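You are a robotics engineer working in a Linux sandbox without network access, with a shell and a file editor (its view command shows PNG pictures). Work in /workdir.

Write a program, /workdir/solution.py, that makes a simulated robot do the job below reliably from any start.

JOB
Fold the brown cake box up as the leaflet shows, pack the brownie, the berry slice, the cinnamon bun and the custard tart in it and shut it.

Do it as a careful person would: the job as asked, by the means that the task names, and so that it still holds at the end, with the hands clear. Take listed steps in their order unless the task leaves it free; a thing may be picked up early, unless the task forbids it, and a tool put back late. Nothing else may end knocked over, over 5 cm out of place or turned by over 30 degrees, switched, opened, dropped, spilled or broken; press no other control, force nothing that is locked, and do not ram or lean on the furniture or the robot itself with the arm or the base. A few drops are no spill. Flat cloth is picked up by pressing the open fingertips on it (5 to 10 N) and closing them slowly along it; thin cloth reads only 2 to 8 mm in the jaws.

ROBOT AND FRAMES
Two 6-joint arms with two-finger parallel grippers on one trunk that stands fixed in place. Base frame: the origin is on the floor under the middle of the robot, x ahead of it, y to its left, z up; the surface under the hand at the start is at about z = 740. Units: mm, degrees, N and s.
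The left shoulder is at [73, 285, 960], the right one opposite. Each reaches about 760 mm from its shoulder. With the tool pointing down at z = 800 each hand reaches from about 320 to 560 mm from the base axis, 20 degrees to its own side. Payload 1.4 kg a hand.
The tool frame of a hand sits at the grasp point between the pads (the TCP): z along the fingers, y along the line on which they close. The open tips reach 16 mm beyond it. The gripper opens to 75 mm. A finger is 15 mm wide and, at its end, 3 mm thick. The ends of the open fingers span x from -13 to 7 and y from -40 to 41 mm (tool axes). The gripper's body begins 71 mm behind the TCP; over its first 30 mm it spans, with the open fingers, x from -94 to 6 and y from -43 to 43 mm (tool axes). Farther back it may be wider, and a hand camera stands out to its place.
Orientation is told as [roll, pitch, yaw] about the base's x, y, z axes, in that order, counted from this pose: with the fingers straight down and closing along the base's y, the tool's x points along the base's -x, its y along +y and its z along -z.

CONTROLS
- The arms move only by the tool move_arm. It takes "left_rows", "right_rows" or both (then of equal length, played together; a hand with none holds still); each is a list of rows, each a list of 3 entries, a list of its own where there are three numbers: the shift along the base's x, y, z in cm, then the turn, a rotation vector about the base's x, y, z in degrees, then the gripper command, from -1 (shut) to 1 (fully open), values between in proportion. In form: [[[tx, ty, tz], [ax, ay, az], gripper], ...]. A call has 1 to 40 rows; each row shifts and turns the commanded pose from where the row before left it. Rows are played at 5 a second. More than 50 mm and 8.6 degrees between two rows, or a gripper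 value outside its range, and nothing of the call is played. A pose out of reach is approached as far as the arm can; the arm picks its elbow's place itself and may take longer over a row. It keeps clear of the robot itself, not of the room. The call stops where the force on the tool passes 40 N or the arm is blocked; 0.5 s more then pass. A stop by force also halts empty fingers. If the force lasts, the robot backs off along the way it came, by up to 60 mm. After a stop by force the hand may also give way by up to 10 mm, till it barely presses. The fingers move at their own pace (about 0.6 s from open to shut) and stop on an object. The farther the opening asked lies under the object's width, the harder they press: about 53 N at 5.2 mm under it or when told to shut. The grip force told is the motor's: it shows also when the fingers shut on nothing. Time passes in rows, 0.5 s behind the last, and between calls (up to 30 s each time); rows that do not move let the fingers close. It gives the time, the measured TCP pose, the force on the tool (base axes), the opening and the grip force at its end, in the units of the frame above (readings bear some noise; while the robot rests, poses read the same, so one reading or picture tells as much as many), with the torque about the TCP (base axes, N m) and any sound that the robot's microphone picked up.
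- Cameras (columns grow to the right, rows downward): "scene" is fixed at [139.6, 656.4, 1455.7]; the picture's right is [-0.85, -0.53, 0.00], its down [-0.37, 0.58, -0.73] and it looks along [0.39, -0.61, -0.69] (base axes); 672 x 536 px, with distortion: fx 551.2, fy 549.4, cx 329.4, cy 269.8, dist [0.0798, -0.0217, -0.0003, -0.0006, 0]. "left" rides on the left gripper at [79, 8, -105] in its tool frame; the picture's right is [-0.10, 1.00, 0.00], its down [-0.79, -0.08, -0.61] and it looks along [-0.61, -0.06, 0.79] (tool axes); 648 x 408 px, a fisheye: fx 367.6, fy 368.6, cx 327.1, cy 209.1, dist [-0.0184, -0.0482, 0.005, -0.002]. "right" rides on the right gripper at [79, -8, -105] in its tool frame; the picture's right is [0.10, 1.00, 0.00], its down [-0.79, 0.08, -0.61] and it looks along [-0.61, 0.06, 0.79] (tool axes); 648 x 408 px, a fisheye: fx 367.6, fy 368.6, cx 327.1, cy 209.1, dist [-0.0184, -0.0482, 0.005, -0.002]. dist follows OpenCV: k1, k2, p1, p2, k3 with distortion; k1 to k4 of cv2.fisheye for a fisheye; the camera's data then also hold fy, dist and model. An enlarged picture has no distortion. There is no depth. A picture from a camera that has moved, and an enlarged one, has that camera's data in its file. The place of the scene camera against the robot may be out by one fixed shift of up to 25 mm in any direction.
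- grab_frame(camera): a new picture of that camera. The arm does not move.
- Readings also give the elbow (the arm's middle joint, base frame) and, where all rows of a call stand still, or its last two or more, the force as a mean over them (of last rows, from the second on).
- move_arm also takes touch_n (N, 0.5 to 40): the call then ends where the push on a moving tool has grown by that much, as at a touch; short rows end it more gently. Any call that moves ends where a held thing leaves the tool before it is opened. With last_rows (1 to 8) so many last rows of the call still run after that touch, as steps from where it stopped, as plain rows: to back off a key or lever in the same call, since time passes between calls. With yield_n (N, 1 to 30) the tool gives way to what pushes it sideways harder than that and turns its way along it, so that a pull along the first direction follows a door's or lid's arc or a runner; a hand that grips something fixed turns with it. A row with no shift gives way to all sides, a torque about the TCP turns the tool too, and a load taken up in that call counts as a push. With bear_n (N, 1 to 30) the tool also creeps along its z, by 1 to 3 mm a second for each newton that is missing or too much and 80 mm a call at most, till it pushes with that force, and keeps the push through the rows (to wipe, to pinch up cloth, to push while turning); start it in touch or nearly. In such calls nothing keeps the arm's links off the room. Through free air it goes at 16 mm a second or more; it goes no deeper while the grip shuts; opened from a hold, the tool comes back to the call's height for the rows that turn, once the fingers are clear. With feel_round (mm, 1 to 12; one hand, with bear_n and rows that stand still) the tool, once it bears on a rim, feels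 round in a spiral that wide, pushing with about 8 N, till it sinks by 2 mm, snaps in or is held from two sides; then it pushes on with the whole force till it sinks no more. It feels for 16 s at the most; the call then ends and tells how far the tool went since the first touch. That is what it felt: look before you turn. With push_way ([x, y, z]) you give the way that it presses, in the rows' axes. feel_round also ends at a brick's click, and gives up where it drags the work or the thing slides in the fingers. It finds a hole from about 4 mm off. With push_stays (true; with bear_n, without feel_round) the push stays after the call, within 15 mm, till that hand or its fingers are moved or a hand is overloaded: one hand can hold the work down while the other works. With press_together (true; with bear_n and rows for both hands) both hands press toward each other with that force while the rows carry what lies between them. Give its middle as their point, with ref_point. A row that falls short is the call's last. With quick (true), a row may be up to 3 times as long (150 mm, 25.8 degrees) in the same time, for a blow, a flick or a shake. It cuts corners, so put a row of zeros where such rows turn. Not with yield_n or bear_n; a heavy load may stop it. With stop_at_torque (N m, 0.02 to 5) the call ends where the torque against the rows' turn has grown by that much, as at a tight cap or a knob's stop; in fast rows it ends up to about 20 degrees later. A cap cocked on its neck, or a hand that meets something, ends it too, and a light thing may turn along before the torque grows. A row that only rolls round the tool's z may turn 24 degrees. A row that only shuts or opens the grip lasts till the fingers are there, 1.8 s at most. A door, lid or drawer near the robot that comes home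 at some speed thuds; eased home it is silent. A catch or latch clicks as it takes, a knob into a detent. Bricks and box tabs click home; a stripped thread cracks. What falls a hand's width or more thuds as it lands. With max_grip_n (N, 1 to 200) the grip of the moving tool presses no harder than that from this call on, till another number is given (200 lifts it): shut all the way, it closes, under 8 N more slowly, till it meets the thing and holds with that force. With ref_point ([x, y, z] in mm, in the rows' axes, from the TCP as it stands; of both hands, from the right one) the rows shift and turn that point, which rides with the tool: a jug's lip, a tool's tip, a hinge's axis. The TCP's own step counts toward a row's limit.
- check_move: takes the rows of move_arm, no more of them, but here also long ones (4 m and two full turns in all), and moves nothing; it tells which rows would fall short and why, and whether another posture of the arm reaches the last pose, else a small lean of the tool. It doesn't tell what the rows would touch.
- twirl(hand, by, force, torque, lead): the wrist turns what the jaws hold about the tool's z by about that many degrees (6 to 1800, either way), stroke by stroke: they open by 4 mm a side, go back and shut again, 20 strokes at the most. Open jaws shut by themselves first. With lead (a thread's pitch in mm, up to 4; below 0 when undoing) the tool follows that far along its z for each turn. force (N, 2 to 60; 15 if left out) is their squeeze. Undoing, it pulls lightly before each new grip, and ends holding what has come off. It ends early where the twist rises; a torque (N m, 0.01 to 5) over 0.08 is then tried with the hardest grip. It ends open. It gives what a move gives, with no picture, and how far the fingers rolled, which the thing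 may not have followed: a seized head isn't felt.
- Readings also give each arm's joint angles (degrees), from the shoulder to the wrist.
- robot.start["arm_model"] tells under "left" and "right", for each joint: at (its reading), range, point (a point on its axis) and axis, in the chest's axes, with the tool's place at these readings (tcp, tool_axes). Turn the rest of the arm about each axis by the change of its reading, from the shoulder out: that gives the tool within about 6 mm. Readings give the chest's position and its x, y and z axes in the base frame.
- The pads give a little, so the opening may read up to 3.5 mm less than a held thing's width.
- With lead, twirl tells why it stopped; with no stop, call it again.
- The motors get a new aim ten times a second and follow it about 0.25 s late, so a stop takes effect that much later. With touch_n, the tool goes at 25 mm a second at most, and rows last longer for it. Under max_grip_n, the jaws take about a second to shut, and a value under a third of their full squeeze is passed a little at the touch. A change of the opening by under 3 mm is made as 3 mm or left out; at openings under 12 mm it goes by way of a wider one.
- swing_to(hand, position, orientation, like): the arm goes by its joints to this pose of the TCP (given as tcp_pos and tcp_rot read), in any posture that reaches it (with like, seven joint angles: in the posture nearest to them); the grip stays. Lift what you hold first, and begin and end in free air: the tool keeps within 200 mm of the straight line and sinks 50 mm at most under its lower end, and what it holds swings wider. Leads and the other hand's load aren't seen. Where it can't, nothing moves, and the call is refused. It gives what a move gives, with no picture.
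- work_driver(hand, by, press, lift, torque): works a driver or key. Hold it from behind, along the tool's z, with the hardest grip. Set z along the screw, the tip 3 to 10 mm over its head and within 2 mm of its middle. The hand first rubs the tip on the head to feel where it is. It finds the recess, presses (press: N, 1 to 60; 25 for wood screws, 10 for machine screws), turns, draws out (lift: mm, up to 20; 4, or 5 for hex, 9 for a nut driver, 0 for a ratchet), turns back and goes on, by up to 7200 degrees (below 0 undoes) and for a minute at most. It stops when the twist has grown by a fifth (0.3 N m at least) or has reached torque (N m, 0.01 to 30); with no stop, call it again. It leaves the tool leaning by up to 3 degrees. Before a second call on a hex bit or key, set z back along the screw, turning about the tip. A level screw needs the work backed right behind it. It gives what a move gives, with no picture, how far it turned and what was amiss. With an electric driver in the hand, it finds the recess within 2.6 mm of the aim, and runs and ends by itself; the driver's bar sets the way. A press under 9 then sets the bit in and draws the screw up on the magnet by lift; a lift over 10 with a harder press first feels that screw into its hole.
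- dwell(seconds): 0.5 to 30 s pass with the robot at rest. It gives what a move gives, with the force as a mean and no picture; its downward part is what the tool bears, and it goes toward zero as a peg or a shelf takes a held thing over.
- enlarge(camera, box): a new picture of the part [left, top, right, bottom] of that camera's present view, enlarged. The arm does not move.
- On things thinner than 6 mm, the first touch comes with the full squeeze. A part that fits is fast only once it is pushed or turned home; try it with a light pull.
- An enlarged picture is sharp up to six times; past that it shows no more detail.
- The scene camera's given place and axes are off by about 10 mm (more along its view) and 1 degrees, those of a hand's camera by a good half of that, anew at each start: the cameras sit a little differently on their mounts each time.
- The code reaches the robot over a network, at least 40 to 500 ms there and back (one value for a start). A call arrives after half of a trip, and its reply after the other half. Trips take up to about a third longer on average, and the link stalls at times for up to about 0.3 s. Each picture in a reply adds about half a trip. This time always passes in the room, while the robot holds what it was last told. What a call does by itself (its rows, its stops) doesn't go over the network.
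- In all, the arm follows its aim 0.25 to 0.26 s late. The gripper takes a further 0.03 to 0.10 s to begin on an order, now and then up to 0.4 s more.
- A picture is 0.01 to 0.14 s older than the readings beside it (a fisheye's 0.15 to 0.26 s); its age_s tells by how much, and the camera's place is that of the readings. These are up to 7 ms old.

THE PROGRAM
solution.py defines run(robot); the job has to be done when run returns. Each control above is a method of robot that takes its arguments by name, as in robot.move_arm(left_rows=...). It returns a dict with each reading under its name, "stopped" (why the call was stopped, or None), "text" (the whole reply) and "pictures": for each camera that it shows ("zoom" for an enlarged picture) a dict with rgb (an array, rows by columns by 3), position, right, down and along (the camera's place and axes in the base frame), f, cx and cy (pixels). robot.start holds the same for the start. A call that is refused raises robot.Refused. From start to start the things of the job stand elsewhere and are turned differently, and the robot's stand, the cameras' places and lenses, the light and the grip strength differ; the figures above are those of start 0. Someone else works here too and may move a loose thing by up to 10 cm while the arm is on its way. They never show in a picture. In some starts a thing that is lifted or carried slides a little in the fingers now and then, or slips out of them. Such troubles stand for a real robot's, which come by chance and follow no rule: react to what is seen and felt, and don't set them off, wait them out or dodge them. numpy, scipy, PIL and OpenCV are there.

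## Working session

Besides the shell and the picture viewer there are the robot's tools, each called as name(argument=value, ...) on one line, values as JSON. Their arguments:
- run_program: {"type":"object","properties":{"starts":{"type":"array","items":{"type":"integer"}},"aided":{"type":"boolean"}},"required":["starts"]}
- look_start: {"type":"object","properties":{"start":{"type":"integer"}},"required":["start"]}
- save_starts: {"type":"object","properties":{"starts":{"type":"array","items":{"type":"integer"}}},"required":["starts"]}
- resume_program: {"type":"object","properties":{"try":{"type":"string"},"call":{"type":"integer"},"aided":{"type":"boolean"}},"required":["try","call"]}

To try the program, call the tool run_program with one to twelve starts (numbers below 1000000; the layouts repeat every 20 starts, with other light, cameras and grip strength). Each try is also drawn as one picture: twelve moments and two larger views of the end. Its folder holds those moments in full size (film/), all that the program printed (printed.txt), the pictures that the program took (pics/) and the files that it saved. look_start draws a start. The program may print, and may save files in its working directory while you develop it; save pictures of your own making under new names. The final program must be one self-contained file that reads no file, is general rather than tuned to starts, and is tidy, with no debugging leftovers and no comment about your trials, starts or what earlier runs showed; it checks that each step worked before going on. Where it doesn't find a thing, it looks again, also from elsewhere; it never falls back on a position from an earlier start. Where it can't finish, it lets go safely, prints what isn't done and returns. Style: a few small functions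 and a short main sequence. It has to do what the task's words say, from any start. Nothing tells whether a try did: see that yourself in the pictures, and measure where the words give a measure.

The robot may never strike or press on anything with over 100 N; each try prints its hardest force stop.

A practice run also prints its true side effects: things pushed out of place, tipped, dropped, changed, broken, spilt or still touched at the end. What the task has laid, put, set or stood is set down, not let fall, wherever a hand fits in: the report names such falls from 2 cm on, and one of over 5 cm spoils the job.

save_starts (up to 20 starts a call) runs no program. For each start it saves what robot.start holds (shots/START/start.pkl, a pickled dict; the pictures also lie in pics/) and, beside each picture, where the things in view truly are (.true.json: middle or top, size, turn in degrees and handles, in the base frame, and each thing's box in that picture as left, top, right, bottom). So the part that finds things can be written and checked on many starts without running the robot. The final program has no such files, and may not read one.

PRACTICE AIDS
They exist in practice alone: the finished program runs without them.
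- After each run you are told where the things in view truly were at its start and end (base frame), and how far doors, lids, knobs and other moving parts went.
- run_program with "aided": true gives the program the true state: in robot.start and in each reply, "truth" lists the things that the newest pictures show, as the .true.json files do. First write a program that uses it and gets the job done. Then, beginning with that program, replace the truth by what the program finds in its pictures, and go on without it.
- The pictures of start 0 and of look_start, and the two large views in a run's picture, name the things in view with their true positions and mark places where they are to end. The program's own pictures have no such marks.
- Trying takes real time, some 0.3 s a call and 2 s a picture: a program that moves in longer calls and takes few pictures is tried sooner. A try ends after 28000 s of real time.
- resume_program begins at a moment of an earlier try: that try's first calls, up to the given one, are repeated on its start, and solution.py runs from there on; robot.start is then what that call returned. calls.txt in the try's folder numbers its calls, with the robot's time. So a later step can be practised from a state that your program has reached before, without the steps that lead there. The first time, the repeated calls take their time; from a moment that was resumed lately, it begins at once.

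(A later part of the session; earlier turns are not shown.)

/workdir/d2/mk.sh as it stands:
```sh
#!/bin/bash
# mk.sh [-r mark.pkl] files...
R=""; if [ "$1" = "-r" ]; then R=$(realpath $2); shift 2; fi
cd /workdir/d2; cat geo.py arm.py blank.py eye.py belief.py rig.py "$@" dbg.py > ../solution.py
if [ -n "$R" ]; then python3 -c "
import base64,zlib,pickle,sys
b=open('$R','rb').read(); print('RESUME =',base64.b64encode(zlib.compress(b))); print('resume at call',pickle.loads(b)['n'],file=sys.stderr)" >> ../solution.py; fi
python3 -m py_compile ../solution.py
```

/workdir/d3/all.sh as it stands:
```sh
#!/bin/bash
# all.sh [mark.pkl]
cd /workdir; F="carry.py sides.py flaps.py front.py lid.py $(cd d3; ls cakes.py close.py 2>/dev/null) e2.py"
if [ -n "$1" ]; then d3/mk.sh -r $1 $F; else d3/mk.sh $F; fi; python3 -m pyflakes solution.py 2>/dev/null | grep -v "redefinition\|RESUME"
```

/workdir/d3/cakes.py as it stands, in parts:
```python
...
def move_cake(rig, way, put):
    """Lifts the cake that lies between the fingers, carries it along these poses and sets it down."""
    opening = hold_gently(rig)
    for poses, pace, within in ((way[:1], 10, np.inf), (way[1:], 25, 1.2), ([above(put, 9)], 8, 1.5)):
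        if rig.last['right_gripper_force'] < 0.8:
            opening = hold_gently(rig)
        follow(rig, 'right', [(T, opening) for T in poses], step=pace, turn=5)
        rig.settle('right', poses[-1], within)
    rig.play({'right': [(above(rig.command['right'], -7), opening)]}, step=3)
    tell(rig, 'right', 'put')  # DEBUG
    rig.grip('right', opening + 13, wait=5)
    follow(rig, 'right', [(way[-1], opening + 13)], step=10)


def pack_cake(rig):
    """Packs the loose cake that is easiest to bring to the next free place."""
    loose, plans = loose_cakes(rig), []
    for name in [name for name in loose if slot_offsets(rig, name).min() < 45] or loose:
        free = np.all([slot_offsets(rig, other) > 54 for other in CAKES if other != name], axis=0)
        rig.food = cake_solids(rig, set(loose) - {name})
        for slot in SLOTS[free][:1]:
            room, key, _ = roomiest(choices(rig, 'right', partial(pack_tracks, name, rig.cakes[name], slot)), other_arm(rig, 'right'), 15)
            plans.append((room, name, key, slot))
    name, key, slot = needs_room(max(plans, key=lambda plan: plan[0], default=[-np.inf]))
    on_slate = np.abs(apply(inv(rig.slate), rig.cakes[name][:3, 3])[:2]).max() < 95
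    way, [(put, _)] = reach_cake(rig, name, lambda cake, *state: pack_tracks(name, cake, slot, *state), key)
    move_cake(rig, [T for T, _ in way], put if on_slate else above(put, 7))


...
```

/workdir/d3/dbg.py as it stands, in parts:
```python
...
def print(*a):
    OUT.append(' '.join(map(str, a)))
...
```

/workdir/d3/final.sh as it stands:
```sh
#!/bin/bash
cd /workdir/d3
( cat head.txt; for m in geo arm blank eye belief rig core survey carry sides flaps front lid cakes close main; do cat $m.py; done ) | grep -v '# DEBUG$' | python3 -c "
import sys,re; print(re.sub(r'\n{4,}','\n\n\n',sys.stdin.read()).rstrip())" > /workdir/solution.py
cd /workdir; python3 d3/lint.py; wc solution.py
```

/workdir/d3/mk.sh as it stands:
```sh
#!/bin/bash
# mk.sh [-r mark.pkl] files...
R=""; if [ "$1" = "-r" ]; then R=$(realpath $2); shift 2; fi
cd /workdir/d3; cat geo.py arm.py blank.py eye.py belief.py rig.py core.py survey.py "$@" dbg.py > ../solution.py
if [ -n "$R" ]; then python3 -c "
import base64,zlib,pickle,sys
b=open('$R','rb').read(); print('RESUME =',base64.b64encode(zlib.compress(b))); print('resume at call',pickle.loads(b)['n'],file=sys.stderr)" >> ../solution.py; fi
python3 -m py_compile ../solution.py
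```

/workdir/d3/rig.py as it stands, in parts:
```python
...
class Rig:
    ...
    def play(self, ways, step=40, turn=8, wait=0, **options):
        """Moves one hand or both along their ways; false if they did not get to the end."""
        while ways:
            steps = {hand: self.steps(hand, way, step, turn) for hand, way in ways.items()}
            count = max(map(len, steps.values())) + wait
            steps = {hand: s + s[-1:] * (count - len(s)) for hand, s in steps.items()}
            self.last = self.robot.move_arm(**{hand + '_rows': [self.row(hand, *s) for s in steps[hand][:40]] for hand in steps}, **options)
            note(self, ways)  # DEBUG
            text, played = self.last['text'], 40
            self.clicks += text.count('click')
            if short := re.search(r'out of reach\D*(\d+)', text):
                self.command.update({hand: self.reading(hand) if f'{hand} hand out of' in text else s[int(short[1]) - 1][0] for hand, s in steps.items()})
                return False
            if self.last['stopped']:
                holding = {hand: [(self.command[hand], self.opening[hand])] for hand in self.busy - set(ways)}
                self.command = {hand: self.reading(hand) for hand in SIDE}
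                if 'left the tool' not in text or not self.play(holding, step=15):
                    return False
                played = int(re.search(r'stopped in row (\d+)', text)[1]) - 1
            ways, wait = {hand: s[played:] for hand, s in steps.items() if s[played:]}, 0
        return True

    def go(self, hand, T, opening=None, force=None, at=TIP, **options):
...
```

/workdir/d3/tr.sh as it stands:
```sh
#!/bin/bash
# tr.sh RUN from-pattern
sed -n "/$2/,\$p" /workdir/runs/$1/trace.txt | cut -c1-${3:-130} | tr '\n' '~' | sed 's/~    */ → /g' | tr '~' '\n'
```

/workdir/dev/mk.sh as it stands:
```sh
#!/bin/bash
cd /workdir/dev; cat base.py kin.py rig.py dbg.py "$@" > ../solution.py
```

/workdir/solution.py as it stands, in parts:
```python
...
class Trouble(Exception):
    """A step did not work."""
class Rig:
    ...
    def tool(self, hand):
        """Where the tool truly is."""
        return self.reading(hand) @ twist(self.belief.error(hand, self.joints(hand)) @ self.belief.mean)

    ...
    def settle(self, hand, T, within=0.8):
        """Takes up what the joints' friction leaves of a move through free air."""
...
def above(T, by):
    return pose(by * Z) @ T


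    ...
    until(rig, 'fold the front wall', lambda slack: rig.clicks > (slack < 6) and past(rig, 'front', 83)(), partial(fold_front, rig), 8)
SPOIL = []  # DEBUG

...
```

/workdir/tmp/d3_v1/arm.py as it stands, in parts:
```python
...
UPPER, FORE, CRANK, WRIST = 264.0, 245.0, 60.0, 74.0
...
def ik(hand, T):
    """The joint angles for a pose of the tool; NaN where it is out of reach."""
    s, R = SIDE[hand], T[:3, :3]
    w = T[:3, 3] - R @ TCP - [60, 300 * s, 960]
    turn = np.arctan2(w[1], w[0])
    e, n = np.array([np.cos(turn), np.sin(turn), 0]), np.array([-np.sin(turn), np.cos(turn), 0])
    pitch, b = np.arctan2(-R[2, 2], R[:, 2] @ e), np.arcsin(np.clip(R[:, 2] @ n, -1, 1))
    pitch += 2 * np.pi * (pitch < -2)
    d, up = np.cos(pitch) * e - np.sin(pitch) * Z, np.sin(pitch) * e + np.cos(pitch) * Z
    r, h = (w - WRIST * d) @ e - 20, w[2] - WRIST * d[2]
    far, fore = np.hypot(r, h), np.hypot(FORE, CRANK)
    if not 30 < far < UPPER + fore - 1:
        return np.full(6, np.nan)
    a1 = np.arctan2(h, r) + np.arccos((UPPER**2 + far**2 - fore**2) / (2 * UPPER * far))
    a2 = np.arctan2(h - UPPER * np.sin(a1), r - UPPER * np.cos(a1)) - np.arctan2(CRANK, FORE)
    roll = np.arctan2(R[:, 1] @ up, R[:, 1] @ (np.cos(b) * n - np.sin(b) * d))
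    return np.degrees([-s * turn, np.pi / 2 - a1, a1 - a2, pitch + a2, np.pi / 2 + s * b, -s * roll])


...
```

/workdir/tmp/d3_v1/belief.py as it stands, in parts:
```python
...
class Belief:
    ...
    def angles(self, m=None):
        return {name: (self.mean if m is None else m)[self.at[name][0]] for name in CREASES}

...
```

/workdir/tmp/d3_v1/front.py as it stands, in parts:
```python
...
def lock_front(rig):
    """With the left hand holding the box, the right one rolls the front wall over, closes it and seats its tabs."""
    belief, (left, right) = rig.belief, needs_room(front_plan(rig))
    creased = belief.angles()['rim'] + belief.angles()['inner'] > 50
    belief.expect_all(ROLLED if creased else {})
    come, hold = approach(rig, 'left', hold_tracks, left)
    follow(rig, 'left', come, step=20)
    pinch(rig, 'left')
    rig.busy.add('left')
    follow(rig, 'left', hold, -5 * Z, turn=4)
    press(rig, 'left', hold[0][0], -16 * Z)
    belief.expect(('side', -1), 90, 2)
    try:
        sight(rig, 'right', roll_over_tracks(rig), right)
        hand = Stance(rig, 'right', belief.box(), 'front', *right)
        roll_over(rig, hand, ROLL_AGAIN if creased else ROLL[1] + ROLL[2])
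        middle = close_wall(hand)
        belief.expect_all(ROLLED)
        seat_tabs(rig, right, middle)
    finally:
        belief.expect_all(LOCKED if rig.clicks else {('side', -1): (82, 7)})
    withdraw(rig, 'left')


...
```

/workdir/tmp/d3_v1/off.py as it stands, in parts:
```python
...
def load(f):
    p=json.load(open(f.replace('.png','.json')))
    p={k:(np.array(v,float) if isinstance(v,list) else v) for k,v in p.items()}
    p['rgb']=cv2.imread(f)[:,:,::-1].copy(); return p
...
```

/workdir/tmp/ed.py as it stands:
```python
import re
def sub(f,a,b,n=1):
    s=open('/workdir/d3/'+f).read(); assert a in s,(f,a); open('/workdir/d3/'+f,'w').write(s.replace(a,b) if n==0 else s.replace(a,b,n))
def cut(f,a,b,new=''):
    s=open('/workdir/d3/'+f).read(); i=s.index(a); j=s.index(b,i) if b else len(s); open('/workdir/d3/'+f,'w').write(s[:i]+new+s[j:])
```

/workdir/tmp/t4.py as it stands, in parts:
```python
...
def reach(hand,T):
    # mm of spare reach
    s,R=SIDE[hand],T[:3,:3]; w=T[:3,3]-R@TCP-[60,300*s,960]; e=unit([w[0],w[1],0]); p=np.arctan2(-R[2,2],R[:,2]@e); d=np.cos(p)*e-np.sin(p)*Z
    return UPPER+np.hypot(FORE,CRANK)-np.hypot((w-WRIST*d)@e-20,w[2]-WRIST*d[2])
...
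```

```bash
cd /workdir && for r in 330 331 335; do echo == $r; grep -n -B3 -A3 "force" runs/102_start$r/trace.txt | cut -c1-170; done; cat d3/sides.py
```

```text
== 330
5-     side+=13/12 
6-  bite 12: 37 49 55
7-     side+=24/26 
8:  ! 107 ['stopped in row 2: the force at 43 N']
9-Another try to raise the right side wall: the left hand ran into something.
10-     side+=37/36 
11-  room 34 (-35, 1, 10)
12:  ! 128 ['stopped in row 2: the force at 41 N']
13-Another try to raise the right side wall: the left hand ran into something.
14-     side+=41/40 
15-  room 32 (0, 1, 10)
== 331
9-     side+=16/15 
10-  bite 14: 42 55 62
11-     side+=30/28 
12:  ! 141 ['stopped in row 2: the force at 40 N']
13-Another try to raise the right side wall: the left hand ran into something.
14-     
15-  room 35 (0, 1, 10)
--
33-  room 34 (0, 1, 25, 1)
34-     
35-  room 21 (-35, -1, 20)
36:  ! 344 ['stopped in row 2: the force at 40 N']
37-Another try to raise the left side wall: the left hand ran into something.
38-     side-=19/18 
39-  room 20 (0, -1, 20)
== 335
5-     side+=20/19 
6-  bite 20: 45 59 65
7-     side+=33/31 
8:  ! 122 ['stopped in row 1: the force at 41 N']
9-Another try to raise the right side wall: the left hand ran into something.
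10-     side+=38/36 
11-  room 34 (-35, 1, 10)


# ---------------------------------------------------------------- the side walls

BITE = [[(-30, 85, 75, 0)], [(-18, 3, 75, -2), (-18, 3, 55, 42), (-55, 3, 75, 0), (-55, 3, 30, 42)]]


def side_tracks(rig, s):
    return stances(rig, 'left', ('side', s), (0, -35, 35), (10, 20, 0), BITE)


def behind(angle, r, off=4):
    """The point, in a crease's frame, that lies off the middle of a wall at that angle, on its outer side."""
    c, s = np.cos(np.radians(angle)), np.sin(np.radians(angle))
    return r * c + off * s, 1.5 + r * s - off * c


def nip(hand, width, tilts, push, grip):
    """A small step in which the hand closes and tilts about its inner fingertip, which keeps bearing on the floor."""
    opening, at = max(width, hand.width() - 6), hand.tip(-1, 6)
    hand.go(*[hand.stop(*at, (hand.width() + opening) / 2 + 6, tilt, force=(-push / 5, -push), opening=opening) for tilt in tilts], max_grip_n=grip)
    TRACE.append('%.0f' % tang(hand.crease))  # DEBUG


def bend(hand, inside, push, steep):
    """Takes the wall by its edge, then, once it can be closed on, by its outer face."""
    for tilts in (range(0, 19, 3), (21, 24, 27), (31, 34), (37, 40), *[(40,)] * 3)[:7 if steep else 3]:
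        if hand.width() > 1.1 * inside:
            nip(hand, inside, tilts, push, 12)
    reach, start = -hand.tip()[0], hand.tilt()
    if steep and hand.width() < 1.1 * inside + 12 and reach > 25:
        for angle in (116, 124, 131, 138):
            x, z = np.subtract(behind(angle, 0.66 * reach, 1.5), (-reach, 4))
            if np.hypot(x, z) < hand.width() - 2:
                tilt = np.degrees(np.arctan2(z, x))
                nip(hand, np.hypot(x, z), np.linspace(start, tilt, int(abs(tilt - start) / 3) + 2)[1:], push, 28)
                start = tilt


def bite(rig, s, attempt):
    """One fingertip holds the floor down; the other pad takes a side wall, and the hand tilts and closes."""
    belief, name, tracks = rig.belief, ('side', s), side_tracks(rig, s)
    make_room(rig, [tracks], family(name))
    key = choose(rig, 'left', tracks, family(name))
    approach(rig, 'left', tracks, key)
    hand, angle = Stance(rig, 'left', belief.box(), name, *key), belief.angles()[name]
    inside, push = min(55, 68 - 51 * np.cos(np.radians(angle - 4))), 22 if angle < 28 else 17
    level = (-2.3, -3.3, -1.3)[attempt % 3] if angle < 4 else 0
    T = hand.pose(37.5 - inside, 3 + 0.65 * level, 75, level, 0)
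    follow(rig, 'left', [(above(T, 75), 75), (above(T, 8), 75)], step=15, max_grip_n=200)
    rig.settle('left', above(T, 8), 1.5)
    rig.go('left', T, step=4)
    press(rig, 'left', T, -push * Z, hand.corner(0 if angle < 4 else -1, 75), deepest=10)
    TRACE[:] = ['  bite %.0f:' % angle]  # DEBUG
    for _ in range(2 * (angle < 4)):  # lets the hand settle on both fingertips
        TRACE.append('(%.1f)' % hand.tilt())  # DEBUG
        hand.go(hand.stop(*hand.tip(0), 75, hand.tilt(), 0, (0, -push)))
        TRACE.append('(%.1f %.0fN)' % (hand.tilt(), hand.push()[1]))  # DEBUG
    belief.expect(name, min(angle + 15, 85), 18)
    rig.grip('left', 60, max_grip_n=12, wait=3)
    bend(hand, inside, push, angle > 28)
    print(*TRACE)  # DEBUG
    at, tilt, widths = hand.tip(-1, 6), hand.tilt(), [*np.arange(hand.width(), 75, 8), 75, 75]
    hand.go(*[hand.stop(*at, width + 6, tilt, force=(0, -5), opening=lag) for width, lag in zip(widths[1:], widths)],
            hand.stop(at[0], 45, 81, tilt, opening=75), hand.stop(*BITE[0][0]), step=20, max_grip_n=200)


TRACE = []  # DEBUG


def crease_tracks(most, box, angles):
    """Pinches the far side wall and lays it well over the floor."""
    for lean, c in product((0, 15, -15, 30), (-1, 1)):
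        turn = [(box @ folded({('side', 1): a})['side', 1] @ tool_pose([108, 0, 1.5], rot(Z, lean) @ -X, c * Y), 0) for a in np.linspace(97, most, 9)]
        T = turn[0][0]
        yield (lean, c), ([(back(T, 60), 75), (T, 75)], turn, turn[::-1], [(T, 40), (back(T, 60), 40)])


def crease_far_side(rig, attempt):
    tracks = partial(crease_tracks, 153)
    make_room(rig, [tracks], family(('side', 1)))
    roll_flap(rig, ('side', 1), tracks, 22)


def raise_sides(rig):
    until(rig, 'raise the right side wall', past(rig, ('side', 1), 66), partial(bite, rig, 1), 18)
    until(rig, 'crease the right side wall', past(rig, ('side', 1), 86.5), partial(crease_far_side, rig))
    until(rig, 'raise the left side wall', past(rig, ('side', -1), 71), partial(bite, rig, -1), 18)
```

```bash
cd /workdir && cat > tmp/q.py <<'E'
import pickle,sys,glob,numpy as np
for f in sorted(glob.glob('runs/102_*/log.pkl')):
    L=[e for e in pickle.load(open(f,'rb')) if e.get('cmd')]
    for i,e in enumerate(L):
        if 'the force' in e['r']['text'] and 'stopped in' in e['r']['text']:
            print(f)
            for x in L[i-6:i+1]:
                r=x['r']; print('  ',r['clock'],np.round(r['left_tcp_pos']),np.round(r['left_tcp_rot']),r['left_width'],r['left_gripper_force'],np.round(r['left_ft_force']), '%.0f'%np.linalg.norm(r['left_ft_force']))
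E
python3 tmp/q.py
```

```text
runs/102_start330/log.pkl
   93.8 [471. 156. 766.] [  2. -10. -90.] 74.6 0.1 [-1.  0. -0.] 1
   95.2 [470. 156. 759.] [  1. -10. -89.] 74.6 0.0 [-1.  1. 12.] 12
   96.2 [469. 157. 756.] [  1. -10. -89.] 74.6 0.1 [ 1.  0. 27.] 27
   102.5 [466. 157. 756.] [ -0. -10. -89.] 66.0 14.7 [ 1.  1. 28.] 28
   104.5 [450. 157. 763.] [ 18. -10. -92.] 60.0 1.6 [ 0. -0. 28.] 28
   105.7 [441. 157. 765.] [ 29.  -8. -92.] 53.8 2.3 [-3. -1. 30.] 30
   106.7 [453. 157. 775.] [ 36.  -8. -92.] 49.0 0.1 [-2.  1.  9.] 9
runs/102_start330/log.pkl
   118.8 [454. 122. 767.] [  1. -10. -91.] 74.9 0.0 [ 2. -2. -0.] 3
   120.5 [455. 119. 759.] [  1. -10. -91.] 74.9 0.1 [-2.  2.  9.] 10
   121.5 [455. 120. 757.] [  0. -10. -91.] 74.9 0.2 [ 0.  2. 21.] 21
   123.5 [450. 120. 757.] [ -1. -10. -90.] 61.2 5.2 [-1.  0. 20.] 20
   125.5 [438. 120. 766.] [ 18. -10. -93.] 56.9 0.0 [-1. -0. 27.] 27
   126.8 [430. 121. 766.] [ 28.  -8. -94.] 51.6 0.1 [-4.  1. 28.] 29
   128.2 [435. 121. 775.] [ 38.  -7. -94.] 46.3 0.1 [-2.  1.  8.] 9
runs/102_start331/log.pkl
   132.3 [445. 177. 766.] [  1. -12.  80.] 75.0 0.1 [-0. -1.  1.] 1
   133.4 [444. 177. 758.] [  1. -12.  80.] 75.0 0.1 [-1. -1.  2.] 2
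   134.2 [444. 177. 757.] [  2. -12.  80.] 75.0 0.1 [ 2. -0. 14.] 14
   136.8 [442. 177. 756.] [  2. -12.  80.] 59.8 4.6 [ 0.  0. 11.] 11
   138.8 [432. 177. 762.] [-17. -12.  83.] 53.3 0.1 [ 1.  1. 19.] 19
   140.0 [428. 178. 762.] [-26. -12.  85.] 48.1 0.2 [ 2.  1. 16.] 16
   140.9 [433. 176. 766.] [-31. -11.  86.] 43.0 2.2 [1. 1. 1.] 2
runs/102_start331/log.pkl
   331.4 [265. 164. 756.] [  2. -18. -93.] 74.8 0.1 [ 3.  2. 25.] 25
   332.1 [263. 164. 755.] [  2. -18. -93.] 74.8 0.1 [ 4.  2. 28.] 29
   332.9 [263. 164. 754.] [  1. -18. -93.] 74.5 0.1 [ 2.  3. 28.] 29
   339.0 [263. 163. 754.] [  1. -18. -93.] 67.0 8.6 [-0.  3. 27.] 27
   341.1 [274. 163. 766.] [-18. -18. -87.] 64.7 12.8 [-2.  2. 30.] 30
   342.7 [279. 163. 771.] [-28. -17. -84.] 61.7 8.0 [-1.  2. 26.] 26
   344.0 [277. 163. 777.] [-37. -16. -81.] 56.5 0.1 [ 1. -0. -0.] 1
runs/102_start335/log.pkl
   113.5 [478. 179. 769.] [ 20. -12. -85.] 57.6 0.0 [ 1. -1. 24.] 24
   114.9 [470. 178. 773.] [ 30. -11. -86.] 51.8 0.0 [-1. -0. 27.] 27
   116.2 [466. 177. 775.] [ 38. -11. -87.] 46.4 0.0 [-3. -0. 26.] 26
   118.0 [473. 176. 787.] [ 48. -11. -88.] 39.7 2.4 [1. 0. 4.] 4
   119.3 [467. 177. 776.] [ 45. -10. -88.] 41.9 13.8 [-1.  3. 24.] 24
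   120.3 [468. 180. 772.] [ 44. -10. -88.] 42.2 14.9 [-9.  1. 32.] 34
   121.5 [480. 179. 785.] [ 48.  -9. -88.] 40.6 1.1 [1. 0. 8.] 8
```

```bash
cd /workdir && cat > tmp/e.py <<'E'
exec(open('tmp/ed.py').read())
sub('arm.py','''    """The joint angles for a pose of the tool; NaN where it is out of reach."""''','''    """The joint angles for a pose of the tool, or for the nearest one; NaN where it is well out of reach."""''')
sub('arm.py','''    if not 30 < far < UPPER + fore - 1:
        return np.full(6, np.nan)
''','''    if not 30 < far < UPPER + fore + 10:
        return np.full(6, np.nan)
    far = min(far, UPPER + fore - 1)
''')
sub('front.py','''    creased = belief.angles()['rim'] + belief.angles()['inner'] > 50
''','''    creased = belief.angles()['front'] > 75 or belief.angles()['rim'] + belief.angles()['inner'] > 50
''')
sub('rig.py','''        while ways:
            steps =''','''        for call in range(60):
            if not ways:
                return True
            steps =''')
sub('rig.py','''text)[1]) - 1
''','''text)[1]) - (call < 4)
''')
sub('rig.py','''if s[played:]}, 0
        return True
''','''if s[played:]}, 0
        return False
''')
E
python3 tmp/e.py && d3/all.sh && grep -n "def play" -A28 d3/rig.py; cat d3/main.py; cat d3/close.py
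```

```text
# ---------------------------------------------------------------- the job

STEPS = {'find the box and the cakes': survey, 'fold the side walls up': raise_sides, 'fold the ears in': fold_ears,
         'fold the front wall up and roll the inner wall over': raise_front, 'raise the back wall and the lid': raise_lid,
         'fold the wings and the tuck in': fold_lid_flaps, 'pack the cakes': pack_cakes, 'shut the lid': shut_box}


def run(robot):
    rig, to_do = Rig(robot), dict(STEPS)
    try:
        for task, step in STEPS.items():
            step(rig)
            del to_do[task]
        print('The box is folded, packed and shut.')
    except (Trouble, robot.Refused) as trouble:
        print(f'Stopped: {trouble}. Not done: {"; ".join(to_do)}.')
        let_go(rig)
    for hand in SIDE:
        with suppress(Trouble, robot.Refused):
            park(rig, hand)


# ---------------------------------------------------------------- shutting the box

SHUT_BACK = [[(150, 70, 0, -55, 1), (100, 10, 0, -55, 1)], [(40, 8, 0, -55, 1), (0, 40, 0, -55, 1)],
             [(85, 30, 75, -63, 1), (0, 39, 75, -63, 1), (-2, 41, 75, -26, 1), (3, 41, 75, -12, 1)]]
SHUT_FRONT = [[(45, 95, 0, -30), (25, 32, 0, -50)], [(3, 30, 0, -50), (45, 130, 0, -25), (-25, 72, 0, -35), (-30, 110, 0, -10), (-30, 56, 0, -10)]]


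def shut_tracks(rig, hand):
    return stances(rig, hand, *(('back', (0,), (20, 35, 5, -10), SHUT_BACK) if hand == 'left' else ('front', (0,), (20, 35, 5), SHUT_FRONT)))


def shut_plan(rig, box=None):
    return roomiest_pair(*(choices(rig, hand, shut_tracks(rig, hand), families(('back', 'front')), box) for hand in SIDE))


def come_to(rig, hand, crease, key):
    follow(rig, hand, approach(rig, hand, shut_tracks(rig, hand), key)[0], step=20)
    rig.busy.add(hand)
    return Stance(rig, hand, rig.belief.box(), crease, *key)


def lower_lid(rig, left, right):
    """The left hand pushes the back wall up against the right fingertips: first shut, and then open, to tip the lid over the box."""
    start = rig.belief.angles()['back'] - 4
    right.go(right.stop(3, 30, 0, -50, force=(-2, 0)))
    arc = [left.stop(*behind(a, r), 0, -55, 1, push * np.subtract(behind(a, 0, -1), (0, 1.5)))
           for a, r, push in ((start, 65, 0), (start, 46, 0), (max(start, 40), 44, 2), (60, 42, 3), (76, 41, 4), (98, 40, 6))]
    left.go(*arc, *arc[-2:1:-1], left.stop(85, 30, 0, -55, 1), step=7)
    TRACE[:] = ['   ']; trace(rig, left, right)  # DEBUG
    left.go(left.stop(*SHUT_BACK[2][0]), wait=3)
    rig.belief.expect_all({'back': (87, 3), 'lid': (72, 8), 'tuck': (rig.belief.angles()['tuck'], 3)})
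    left.go(*[left.stop(x, z, 75, -63, 1, (-push, 0)) for x, z, push in ((45, 34, 0), (20, 39, 3), (-2, 39, 6))], step=6)
    trace(rig, left, right)  # DEBUG
    left.go(left.stop(-2, 40, 75, -26, 1, (-6, 0)), step=8, turn=3)
    trace(rig, left, right)  # DEBUG
    left.go(left.stop(3, 41, 75, -26, 1), step=4)
    trace(rig, left, right); print(*TRACE)  # DEBUG
    right.go(right.stop(30, 30, 0, -50), right.stop(60, 70, 0, -40), right.stop(45, 130, 0, -25), step=15)
    if not rig.look('right', shifted=6):
        raise Trouble('the right hand does not see the box')
    compare(rig.belief)  # DEBUG


def tuck_in(rig, left, right, deeper):
    """The right fingertips bend the tuck back, the left hand lowers it behind the front wall, and the right one presses the lid home."""
    TRACE[:] = ['   ']  # DEBUG
    slope = 180 - rig.belief.angles()['back'] - rig.belief.angles()['lid']
    clear = max(slope, 17)
    high = 29 + 3 * clear
    left.go(left.stop(3, 41, 75, slope - clear - 26, 1), step=4, turn=2)
    right.go(right.stop(30, high + 12, 0, -35), right.stop(0, high + 8, 0, -35), step=10)
    for x, z, push, lower in ((-15, high + 6, 3, clear), (-25, high + 3, 5, clear), (-24, 68, 5, 11), (-20, 63, 4, 7), (10, 64, 0, 7), (20, 80, 0, 2)):
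        rig.play({'right': [right.stop(x - deeper * (push > 3), z, 0, -35, force=(-push, 0))],
                  'left': [left.stop(3, 41, 75, slope - lower - 26, 1, (-push, 0))]}, step=5, turn=2)
        trace(rig, left, right)  # DEBUG
    left.go(left.stop(25, 70, 75, -25, 1), left.stop(60, 120, 75, -25, 1), step=10)
    right.go(right.stop(15, 110, 0, -20), right.stop(-30, 110, 0, -10), right.stop(-30, 90, 0, -10), step=12)
    for _ in range(2):
        rig.play({'right': [(rig.command['right'], 0)]}, wait=15, bear_n=10, push_way=[0, 0, -1])
        rig.command['right'] = rig.reading('right')
        trace(rig, left, right)  # DEBUG
    print(*TRACE)  # DEBUG
    right.go(right.stop(-25, right.tip()[1] + 12, 0, -10), right.stop(-10, 130, 0, -10), step=5)


def shut_lid(rig, attempt):
    if shut_plan(rig)[0] < 10:
        shift_box(rig, (390, 130, 5), lambda box: shut_plan(rig, box)[0])
    keys = needs_room(shut_plan(rig))
    right, left = come_to(rig, 'right', 'front', keys[1]), come_to(rig, 'left', 'back', keys[0])
    likely = {'back': (48, 9), 'lid': (52, 9), 'tuck': (62, 6)}
    try:
        lower_lid(rig, left, right)
        tuck_in(rig, *(Stance(rig, s.hand, rig.belief.box(), s.crease, 0, s.c, s.lean) for s in (left, right)), (0, 5, 9)[attempt % 3])
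        likely = {'back': (75, 14), 'lid': (78, 14), 'tuck': (72, 5)}
    finally:
        rig.busy.clear()
        rig.belief.expect_all(likely)


def shut_box(rig):
    rig.food = [block([-95, -95, 0], [95, 95, 10], rig.slate)]
    until(rig, 'shut the lid', lambda _: past(rig, 'back', 80)() and rig.belief.lid_down(), partial(shut_lid, rig), 6)
```

```bash
cd /workdir && cat > tmp/e.py <<'E'
exec(open('tmp/ed.py').read())
sub('cakes.py','''    move_cake(rig, [T for T, _ in way], put if on_slate else above(put, 7))
''','''    way, taken = [T for T, _ in way], rig.tool('right')
    try:
        move_cake(rig, way, put if on_slate else above(put, 7))
    except Trouble:
        move_cake(rig, way[:1] * 2, taken)  # a cake that is still in the hand goes back to its place
        raise
''')
sub('cakes.py','''        rig.settle('right', poses[-1], within)
''','''        rig.settle('right', poses[-1], within)
        if pace == 25 and SPOIL and SPOIL.pop(): raise Trouble('spoilt on purpose')  # DEBUG
''')
E
python3 tmp/e.py && d3/all.sh runs/102_start336/mark_f.pkl && sed -i 's/^SPOIL = \[\]/SPOIL = [0, 1, 0, 0]/' solution.py
```

```text
resume at call 476
```

resume_program(try="102_start336", call=476, aided=true)

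```text
start 336: the program ran to its end; ended at 1261 s after 115 calls; force stops 0; side effects: none; picture: runs/103_start336/film.png
truly, at the start (base frame, mm): brown cake box middle [338.0, 130.0, 741.0], turned -20.0 degrees; brownie middle [301.0, -254.0, 759.0], turned 14.0 degrees; brown cake box inside top [339.0, 131.0, 743.0], turned -20.0 degrees; berry slice middle [388.0, -236.0, 759.0], turned 8.0 degrees; cinnamon bun middle [320.0, -346.0, 761.0], turned 31.0 degrees; custard tart middle [406.0, -327.0, 759.0], turned 11.0 degrees; serving slate middle [354.0, -290.0, 744.0], turned 11.0 degrees; brown cake box inner wall middle [280.0, -35.0, 741.0], turned to 0.0 degrees (shut 90.0, open 0.0); brown cake box wall top middle [289.0, -8.0, 741.0], turned to -0.0 degrees (shut 90.0, open 0.0); brown cake box front wall middle [299.0, 19.0, 741.0], turned to -0.0 degrees (shut 90.0, open 0.0); brown cake box left front ear middle [193.0, 57.0, 741.0], turned to -0.0 degrees (shut 90.0, open 0.0); brown cake box right front ear middle [404.0, -19.0, 741.0], turned to -0.0 degrees (shut 90.0, open 0.0); brown cake box left side middle [233.0, 168.0, 741.0], turned to 0.0 degrees (shut 90.0, open 0.0); brown cake box right side middle [444.0, 92.0, 741.0], turned to 0.0 degrees (shut 90.0, open 0.0); brown cake box back wall middle [378.0, 240.0, 741.0], turned to -0.0 degrees (shut 90.0, open 0.0); brown cake box left back ear middle [272.0, 277.0, 741.0], turned to 0.0 degrees (shut 90.0, open 0.0)
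truly, at the end (base frame, mm): brown cake box left back ear middle [361.0, 198.0, 767.0], turned to 89.5 degrees (shut 90.0, open 0.0); brown cake box left lid wing middle [303.0, 132.0, 769.0], turned to 95.6 degrees (shut 90.0, open 0.0); brown cake box left side middle [295.0, 131.0, 767.0], turned to 89.6 degrees (shut 90.0, open 0.0); brown cake box back wall middle [414.0, 175.0, 767.0], turned to 87.7 degrees (shut 90.0, open 0.0); brown cake box lid middle [376.0, 99.0, 789.0], turned to 94.5 degrees (shut 90.0, open 0.0); brown cake box wall top middle [333.0, 13.0, 793.0], turned to 84.9 degrees (shut 90.0, open 0.0); brown cake box inner wall middle [335.0, 17.0, 768.0], turned to 94.3 degrees (shut 90.0, open 0.0); brown cake box front wall middle [332.0, 10.0, 767.0], turned to 89.5 degrees (shut 90.0, open 0.0); brown cake box right side middle [450.0, 54.0, 767.0], turned to 89.6 degrees (shut 90.0, open 0.0); serving slate middle [354.0, -290.0, 744.0], turned 11.0 degrees; leaflet middle [660.0, 147.0, 873.0], turned -102.0 degrees
truly, parts that move: brown cake box inner wall turns from 90 (shut) to 0 (open) degrees: 0 at the start, 0 to 109.9 on the way, 94.3 at the end; brown cake box wall top turns from 90 (shut) to 0 (open) degrees: -0 at the start, -0 to 97.8 on the way, 84.9 at the end; brown cake box front wall turns from 90 (shut) to 0 (open) degrees: -0 at the start, -0 to 90.7 on the way, 89.5 at the end; brown cake box left front ear turns from 90 (shut) to 0 (open) degrees: -0 at the start, -0.7 to 164.6 on the way, 89.6 at the end; brown cake box right front ear turns from 90 (shut) to 0 (open) degrees: -0 at the start, -24.1 to 163.3 on the way, 89.6 at the end; brown cake box left side turns from 90 (shut) to 0 (open) degrees: 0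 at the start, 0 to 134.5 on the way, 89.6 at the end; brown cake box right side turns from 90 (shut) to 0 (open) degrees: 0 at the start, 0 to 149 on the way, 89.6 at the end; brown cake box back wall turns from 90 (shut) to 0 (open) degrees: -0 at the start, -1.9 to 90.5 on the way, 87.7 at the end
f 1007s g 1188s h 1261s | 0 retries
```

```bash
cd /workdir && grep -n "SPOIL" solution.py; d3/tr.sh 103_start336 "mark f" | head -30; cat d3/all.sh
```

```text
1465:    if SPOIL and SPOIL.pop(): raise Trouble('spoilt on purpose')  # DEBUG
1504:SPOIL = []  # DEBUG
1777:        if pace == 25 and SPOIL and SPOIL.pop(): raise Trouble('spoilt on purpose')  # DEBUG
== mark f call 476 1007s T[392 169 741 0.0 inner=95 front=90 rim=86 ear--=90 ear+-=90 side-=90 side+=89 wing-=96 tuck=59 ear-+=85 
  place room 14 [370.  80. -25.]
  ! 1019 ["right hand out of reach: row 9 (row 9: the arm would meet the robot's body; short by 8.0 mm and 0.0 degrees)"]
  room 21 (25, 0, 0)
  custard tart off [-2.1 -5. ] (25, 0, 0)
  grip [ 217. -366.   21.] w46.2/3.1 F [ 0. -0.  0.] T[372 90 741 -27.0 back=14 lid=43]
  put [-35.  40.  19.] w46.6/4.3 F [ 1. -0. -4.] T[372 90 741 -27.0 ]
  room 25 (25, 180, 0)
  cinnamon bun off [1.5 3.8] (25, 180, 0)
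  grip [ 150. -419.   20.] w45.1/4.1 F [0. 1. 0.] T[372 90 741 -27.0 ]
  put [35. 40. 19.] w45.1/4.5 F [ 1.  1. -1.] T[372 90 741 -27.0 ]
  room 27 (25, 270, 0)
  berry slice off [ 3.7 -0.5] (25, 270, 0)
  grip [ 159. -286.   21.] w50.3/3.5 F [-0.  1. -2.] T[372 90 741 -27.0 ]
  put [-35. -27.  18.] w50.3/3.7 F [ 0.  3. -5.] T[372 90 741 -27.0 ]
  room 28 (25, 90, 0)
  brownie off [-1.9 -6.3] (25, 90, 0)
  grip [  88. -339.   20.] w48.5/1.2 F [ 0. -0.  0.] T[372 90 741 -27.0 ]
  put [ 35. -29.  16.] w48.5/1.0 F [ 0. -1. -1.] T[372 90 741 -27.0 ] → true: bro [ 39 -33  13] 1 ber [-29 -31  13] 91 cin [40 35 15] -149 cus [-32  39  13] 57 → seen: [39. 31.] [-33.  36.] [ 36. -34.] [-31. -31.]
== mark g call 561 1188s T[372 90 741 -27.0 ]
  room 12 (0, 1, 35) (0, -1, 5) → | L84,30 1 R2,31 -1: 40/51/59 | L-1,36 -7 R4,29 -4: 90/56/59 | L-1,37 -5 R5,28 -5: 90/78/59 | L4,38 0 R4,30 -1: 90/77/59 → front=89/90 rim=82/85 inner=99/94 back=90/90 lid=77/77 tuck=57/59 side-=88/90 ear--=88/90 ear-+=85/90 wing-=95/96 side+=89/89 → | L1,40 -1 R-13,87 -4: 86/79/87 | L2,40 -4 R-19,81 -7: 86/80/107 | L3,39 -5 R-18,66 -4: 87/85/107 | L3,39 -4 R-16,62 -3: 87/86 → inner=99/94 back=86/88 lid=96/94 tuck=72/85 ear-+=85/90 
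== mark h call 591 1261s T[373 92 741 -27.0 tuck=85 ear-+=90 back=88 lid=94]
#!/bin/bash
# all.sh [mark.pkl]
cd /workdir; F="carry.py sides.py flaps.py front.py lid.py $(cd d3; ls cakes.py close.py 2>/dev/null) e2.py"
if [ -n "$1" ]; then d3/mk.sh -r $1 $F; else d3/mk.sh $F; fi; python3 -m pyflakes solution.py 2>/dev/null | grep -v "redefinition\|RESUME"
```

```bash
cd /workdir && sed -i 's/^SPOIL = \[\]/SPOIL = [0, 1, 0, 0, 0, 1]/' solution.py; grep -n "^SPOIL" solution.py
```

```text
1504:SPOIL = [0, 1, 0, 0, 0, 1]  # DEBUG
```

resume_program(try="102_start336", call=476, aided=true)

```text
start 336: the program ran to its end; ended at 1371 s after 163 calls; force stops 0; side effects: none; picture: runs/104_start336/film.png
truly, at the start (base frame, mm): brown cake box middle [338.0, 130.0, 741.0], turned -20.0 degrees; brownie middle [301.0, -254.0, 759.0], turned 14.0 degrees; brown cake box inside top [339.0, 131.0, 743.0], turned -20.0 degrees; berry slice middle [388.0, -236.0, 759.0], turned 8.0 degrees; cinnamon bun middle [320.0, -346.0, 761.0], turned 31.0 degrees; custard tart middle [406.0, -327.0, 759.0], turned 11.0 degrees; serving slate middle [354.0, -290.0, 744.0], turned 11.0 degrees; brown cake box inner wall middle [280.0, -35.0, 741.0], turned to 0.0 degrees (shut 90.0, open 0.0); brown cake box wall top middle [289.0, -8.0, 741.0], turned to -0.0 degrees (shut 90.0, open 0.0); brown cake box front wall middle [299.0, 19.0, 741.0], turned to -0.0 degrees (shut 90.0, open 0.0); brown cake box left front ear middle [193.0, 57.0, 741.0], turned to -0.0 degrees (shut 90.0, open 0.0); brown cake box right front ear middle [404.0, -19.0, 741.0], turned to -0.0 degrees (shut 90.0, open 0.0); brown cake box left side middle [233.0, 168.0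, 741.0], turned to 0.0 degrees (shut 90.0, open 0.0); brown cake box right side middle [444.0, 92.0, 741.0], turned to 0.0 degrees (shut 90.0, open 0.0); brown cake box back wall middle [378.0, 240.0, 741.0], turned to -0.0 degrees (shut 90.0, open 0.0); brown cake box left back ear middle [272.0, 277.0, 741.0], turned to 0.0 degrees (shut 90.0, open 0.0)
truly, at the end (base frame, mm): brown cake box left back ear middle [365.0, 195.0, 767.0], turned to 89.5 degrees (shut 90.0, open 0.0); brown cake box left lid wing middle [306.0, 131.0, 769.0], turned to 95.7 degrees (shut 90.0, open 0.0); brown cake box left side middle [298.0, 130.0, 767.0], turned to 89.6 degrees (shut 90.0, open 0.0); brown cake box back wall middle [418.0, 171.0, 767.0], turned to 87.7 degrees (shut 90.0, open 0.0); brown cake box lid middle [378.0, 96.0, 789.0], turned to 94.5 degrees (shut 90.0, open 0.0); brown cake box wall top middle [333.0, 11.0, 793.0], turned to 85.0 degrees (shut 90.0, open 0.0); brown cake box inner wall middle [335.0, 15.0, 768.0], turned to 94.2 degrees (shut 90.0, open 0.0); brown cake box front wall middle [332.0, 8.0, 767.0], turned to 89.5 degrees (shut 90.0, open 0.0); brown cake box right side middle [451.0, 49.0, 767.0], turned to 89.6 degrees (shut 90.0, open 0.0); serving slate middle [354.0, -290.0, 744.0], turned 11.0 degrees; leaflet middle [660.0, 147.0, 873.0], turned -102.0 degrees
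truly, parts that move: brown cake box inner wall turns from 90 (shut) to 0 (open) degrees: 0 at the start, 0 to 95 on the way, 94.2 at the end; brown cake box wall top turns from 90 (shut) to 0 (open) degrees: -0 at the start, -0 to 85.8 on the way, 85 at the end; brown cake box front wall turns from 90 (shut) to 0 (open) degrees: -0 at the start, -0 to 90.5 on the way, 89.5 at the end; brown cake box left front ear turns from 90 (shut) to 0 (open) degrees: -0 at the start, -0 to 89.9 on the way, 89.6 at the end; brown cake box right front ear turns from 90 (shut) to 0 (open) degrees: -0 at the start, -0 to -0 on the way, -0 at the end; brown cake box left side turns from 90 (shut) to 0 (open) degrees: 0 at the start, 0 to 89.6 on the way, 89.6 at the end; brown cake box right side turns from 90 (shut) to 0 (open) degrees: 0 at the start, 0 to 89.6 on the way, 89.6 at the end; brown cake box back wall turns from 90 (shut) to 0 (open) degrees: -0 at the start, -0 to 90.5 on the way, 87.7 at the end
f 1007s g 1298s h 1371s | 2 retries
```

```bash
cd /workdir && d3/tr.sh 104_start336 "mark f" 100 | head -34 | cut -c1-220; d3/final.sh; cp solution.py tmp/final_v4.py; wc solution.py; cat tmp/verify.py
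```

```text
== mark f call 476 1007s T[392 169 741 0.0 inner=95 front=90 rim=86 ear--=90 side-=90 side+=89 wing-
  place room 14 [370.  80. -25.]
  ! 1019 ["right hand out of reach: row 9 (row 9: the arm would meet the robot's body; short by 6.0 
  room 21 (25, 0, 0)
  custard tart off [-2.8 -5.2] (25, 0, 0)
  grip [ 217. -363.   21.] w45.5/4.3 F [-0. -0. -0.] T[373 89 741 -27.0 lid=43 back=14]
  grip [-35.  39.  76.] w45.5/3.7 F [-1. -1. -0.] T[373 89 741 -27.0 ]
  put [ 215. -363.   23.] w45.5/4.3 F [ 1.  0. -1.] T[373 89 741 -27.0 ]
Another try to pack a cake: spoilt on purpose.
  room 19 (25, 240, 0)
  cinnamon bun off [ 7.2 -1. ] (25, 240, 0)
  grip [ 148. -420.   20.] w46.2/3.0 F [-0. -0. -1.] T[373 89 741 -27.0 ]
  put [-35.  39.  18.] w46.2/3.2 F [-0.  2. -2.] T[373 89 741 -27.0 ]
  room 30 (25, 30, 0)
  custard tart off [-6.1 -6.3] (25, 30, 0)
  grip [ 215. -362.   20.] w46.2/3.4 F [-0.  0. -1.] T[373 89 741 -27.0 ]
  put [34. 39. 18.] w46.2/4.2 F [ 2.  0. -2.] T[373 89 741 -27.0 ]
  room 29 (25, 270, 0)
  berry slice off [5.2 0.7] (25, 270, 0)
  grip [ 157. -287.   20.] w53.3/1.6 F [-0. -0. -1.] T[373 89 741 -27.0 ]
  grip [-35. -28.  76.] w53.3/1.7 F [ 0.  2. -0.] T[373 89 741 -27.0 ]
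  put [ 156. -288.   23.] w53.3/1.2 F [-0.  0. -1.] T[373 89 741 -27.0 ]
Another try to pack a cake: spoilt on purpose.
  room 24 (10, 0, 0)
  brownie off [5.2 1.6] (10, 0, 0)
  grip [  88. -345.   19.] w48.5/1.2 F [-1.  0. -0.] T[373 89 741 -27.0 ]
  put [-35. -31.  16.] w48.5/1.1 F [ 0. -2. -1.] T[373 89 741 -27.0 ]
  room 51 (25, 0, 0)
  berry slice off [-1.4 -6.3] (25, 0, 0)
  grip [ 158. -287.   19.] w42.5/2.0 F [ 1. -0.  0.] T[373 89 741 -27.0 ]
  put [ 35. -30.  16.] w42.5/2.3 F [ 0.  1. -3.] T[373 89 741 -27.0 ] → true: bro [-30 -31  13] 90 ber [ 39 -32  13] 1 cin [-32  36  15] 151 cus [38 38 13] 27 → seen: [34. 35.] [-31.  31.] [ 36. -33.] [-31. -30.]
== mark g call 609 1298s T[373 89 741 -27.0 ]
  room 12 (0, 1, 35) (0, -1, 5) → | L83,32 2 R2,30 -2: 41/51/59 | L-2,37 -8 R5,28 -4: 90/56/59 | L-1,38 -5 R5,27 -4: 90/78/59 | L3 → front=89/90 rim=84/85 inner=101/94 back=89/90 lid=77/76 tuck=57/59 side-=88/90 ear--=90
== mark h call 639 1371s T[375 89 741 -28.0 tuck=85 ear-+=90 lid=94 back=88]
unused globals: ['panel_shape']
Belief unused members: set()
Trouble unused members: set()
Rig unused members: set()
Stance unused members: set()
long lines: 3 max 170
 1889 12724 94101 solution.py
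 1889 12724 94101 solution.py
import sys,glob,json,cv2,numpy as np
tiles=[]
for d in sorted(glob.glob('runs/'+sys.argv[1])):
    P=sorted(glob.glob(d+'/pics/*.png'),key=lambda f:int(f.split('/')[-1].split('_')[0]))
    def high(f):
        j=json.load(open(f[:-3]+'json')); return 'right' in f and j['position'][2]>1040 and j['position'][1]>-60
    R=[f for f in P if high(f)]; row=[]
    for f in (R[-1] if R else P[-1],P[-1]):
        im=cv2.imread(f); b=cv2.blur(((im[...,2].astype(int)-im[...,0])>0.3*im.mean(2)).astype(np.float32),(151,151)); y,x=np.unravel_index(b.argmax(),b.shape)
        y=np.clip(y,150,258); x=np.clip(x,190,458); row.append(cv2.resize(im[y-150:y+150,x-190:x+190] if row else im[:380,84:564],(250,198),interpolation=cv2.INTER_AREA))
    t=np.hstack(row); cv2.putText(t,d.split('start')[1],(3,14),0,0.55,(0,255,255),2); tiles.append(t)
while len(tiles)%3: tiles.append(np.zeros_like(tiles[0]))
cv2.imwrite('tmp/v.png',np.vstack([np.hstack(tiles[i:i+3]) for i in range(0,len(tiles),3)]))
```

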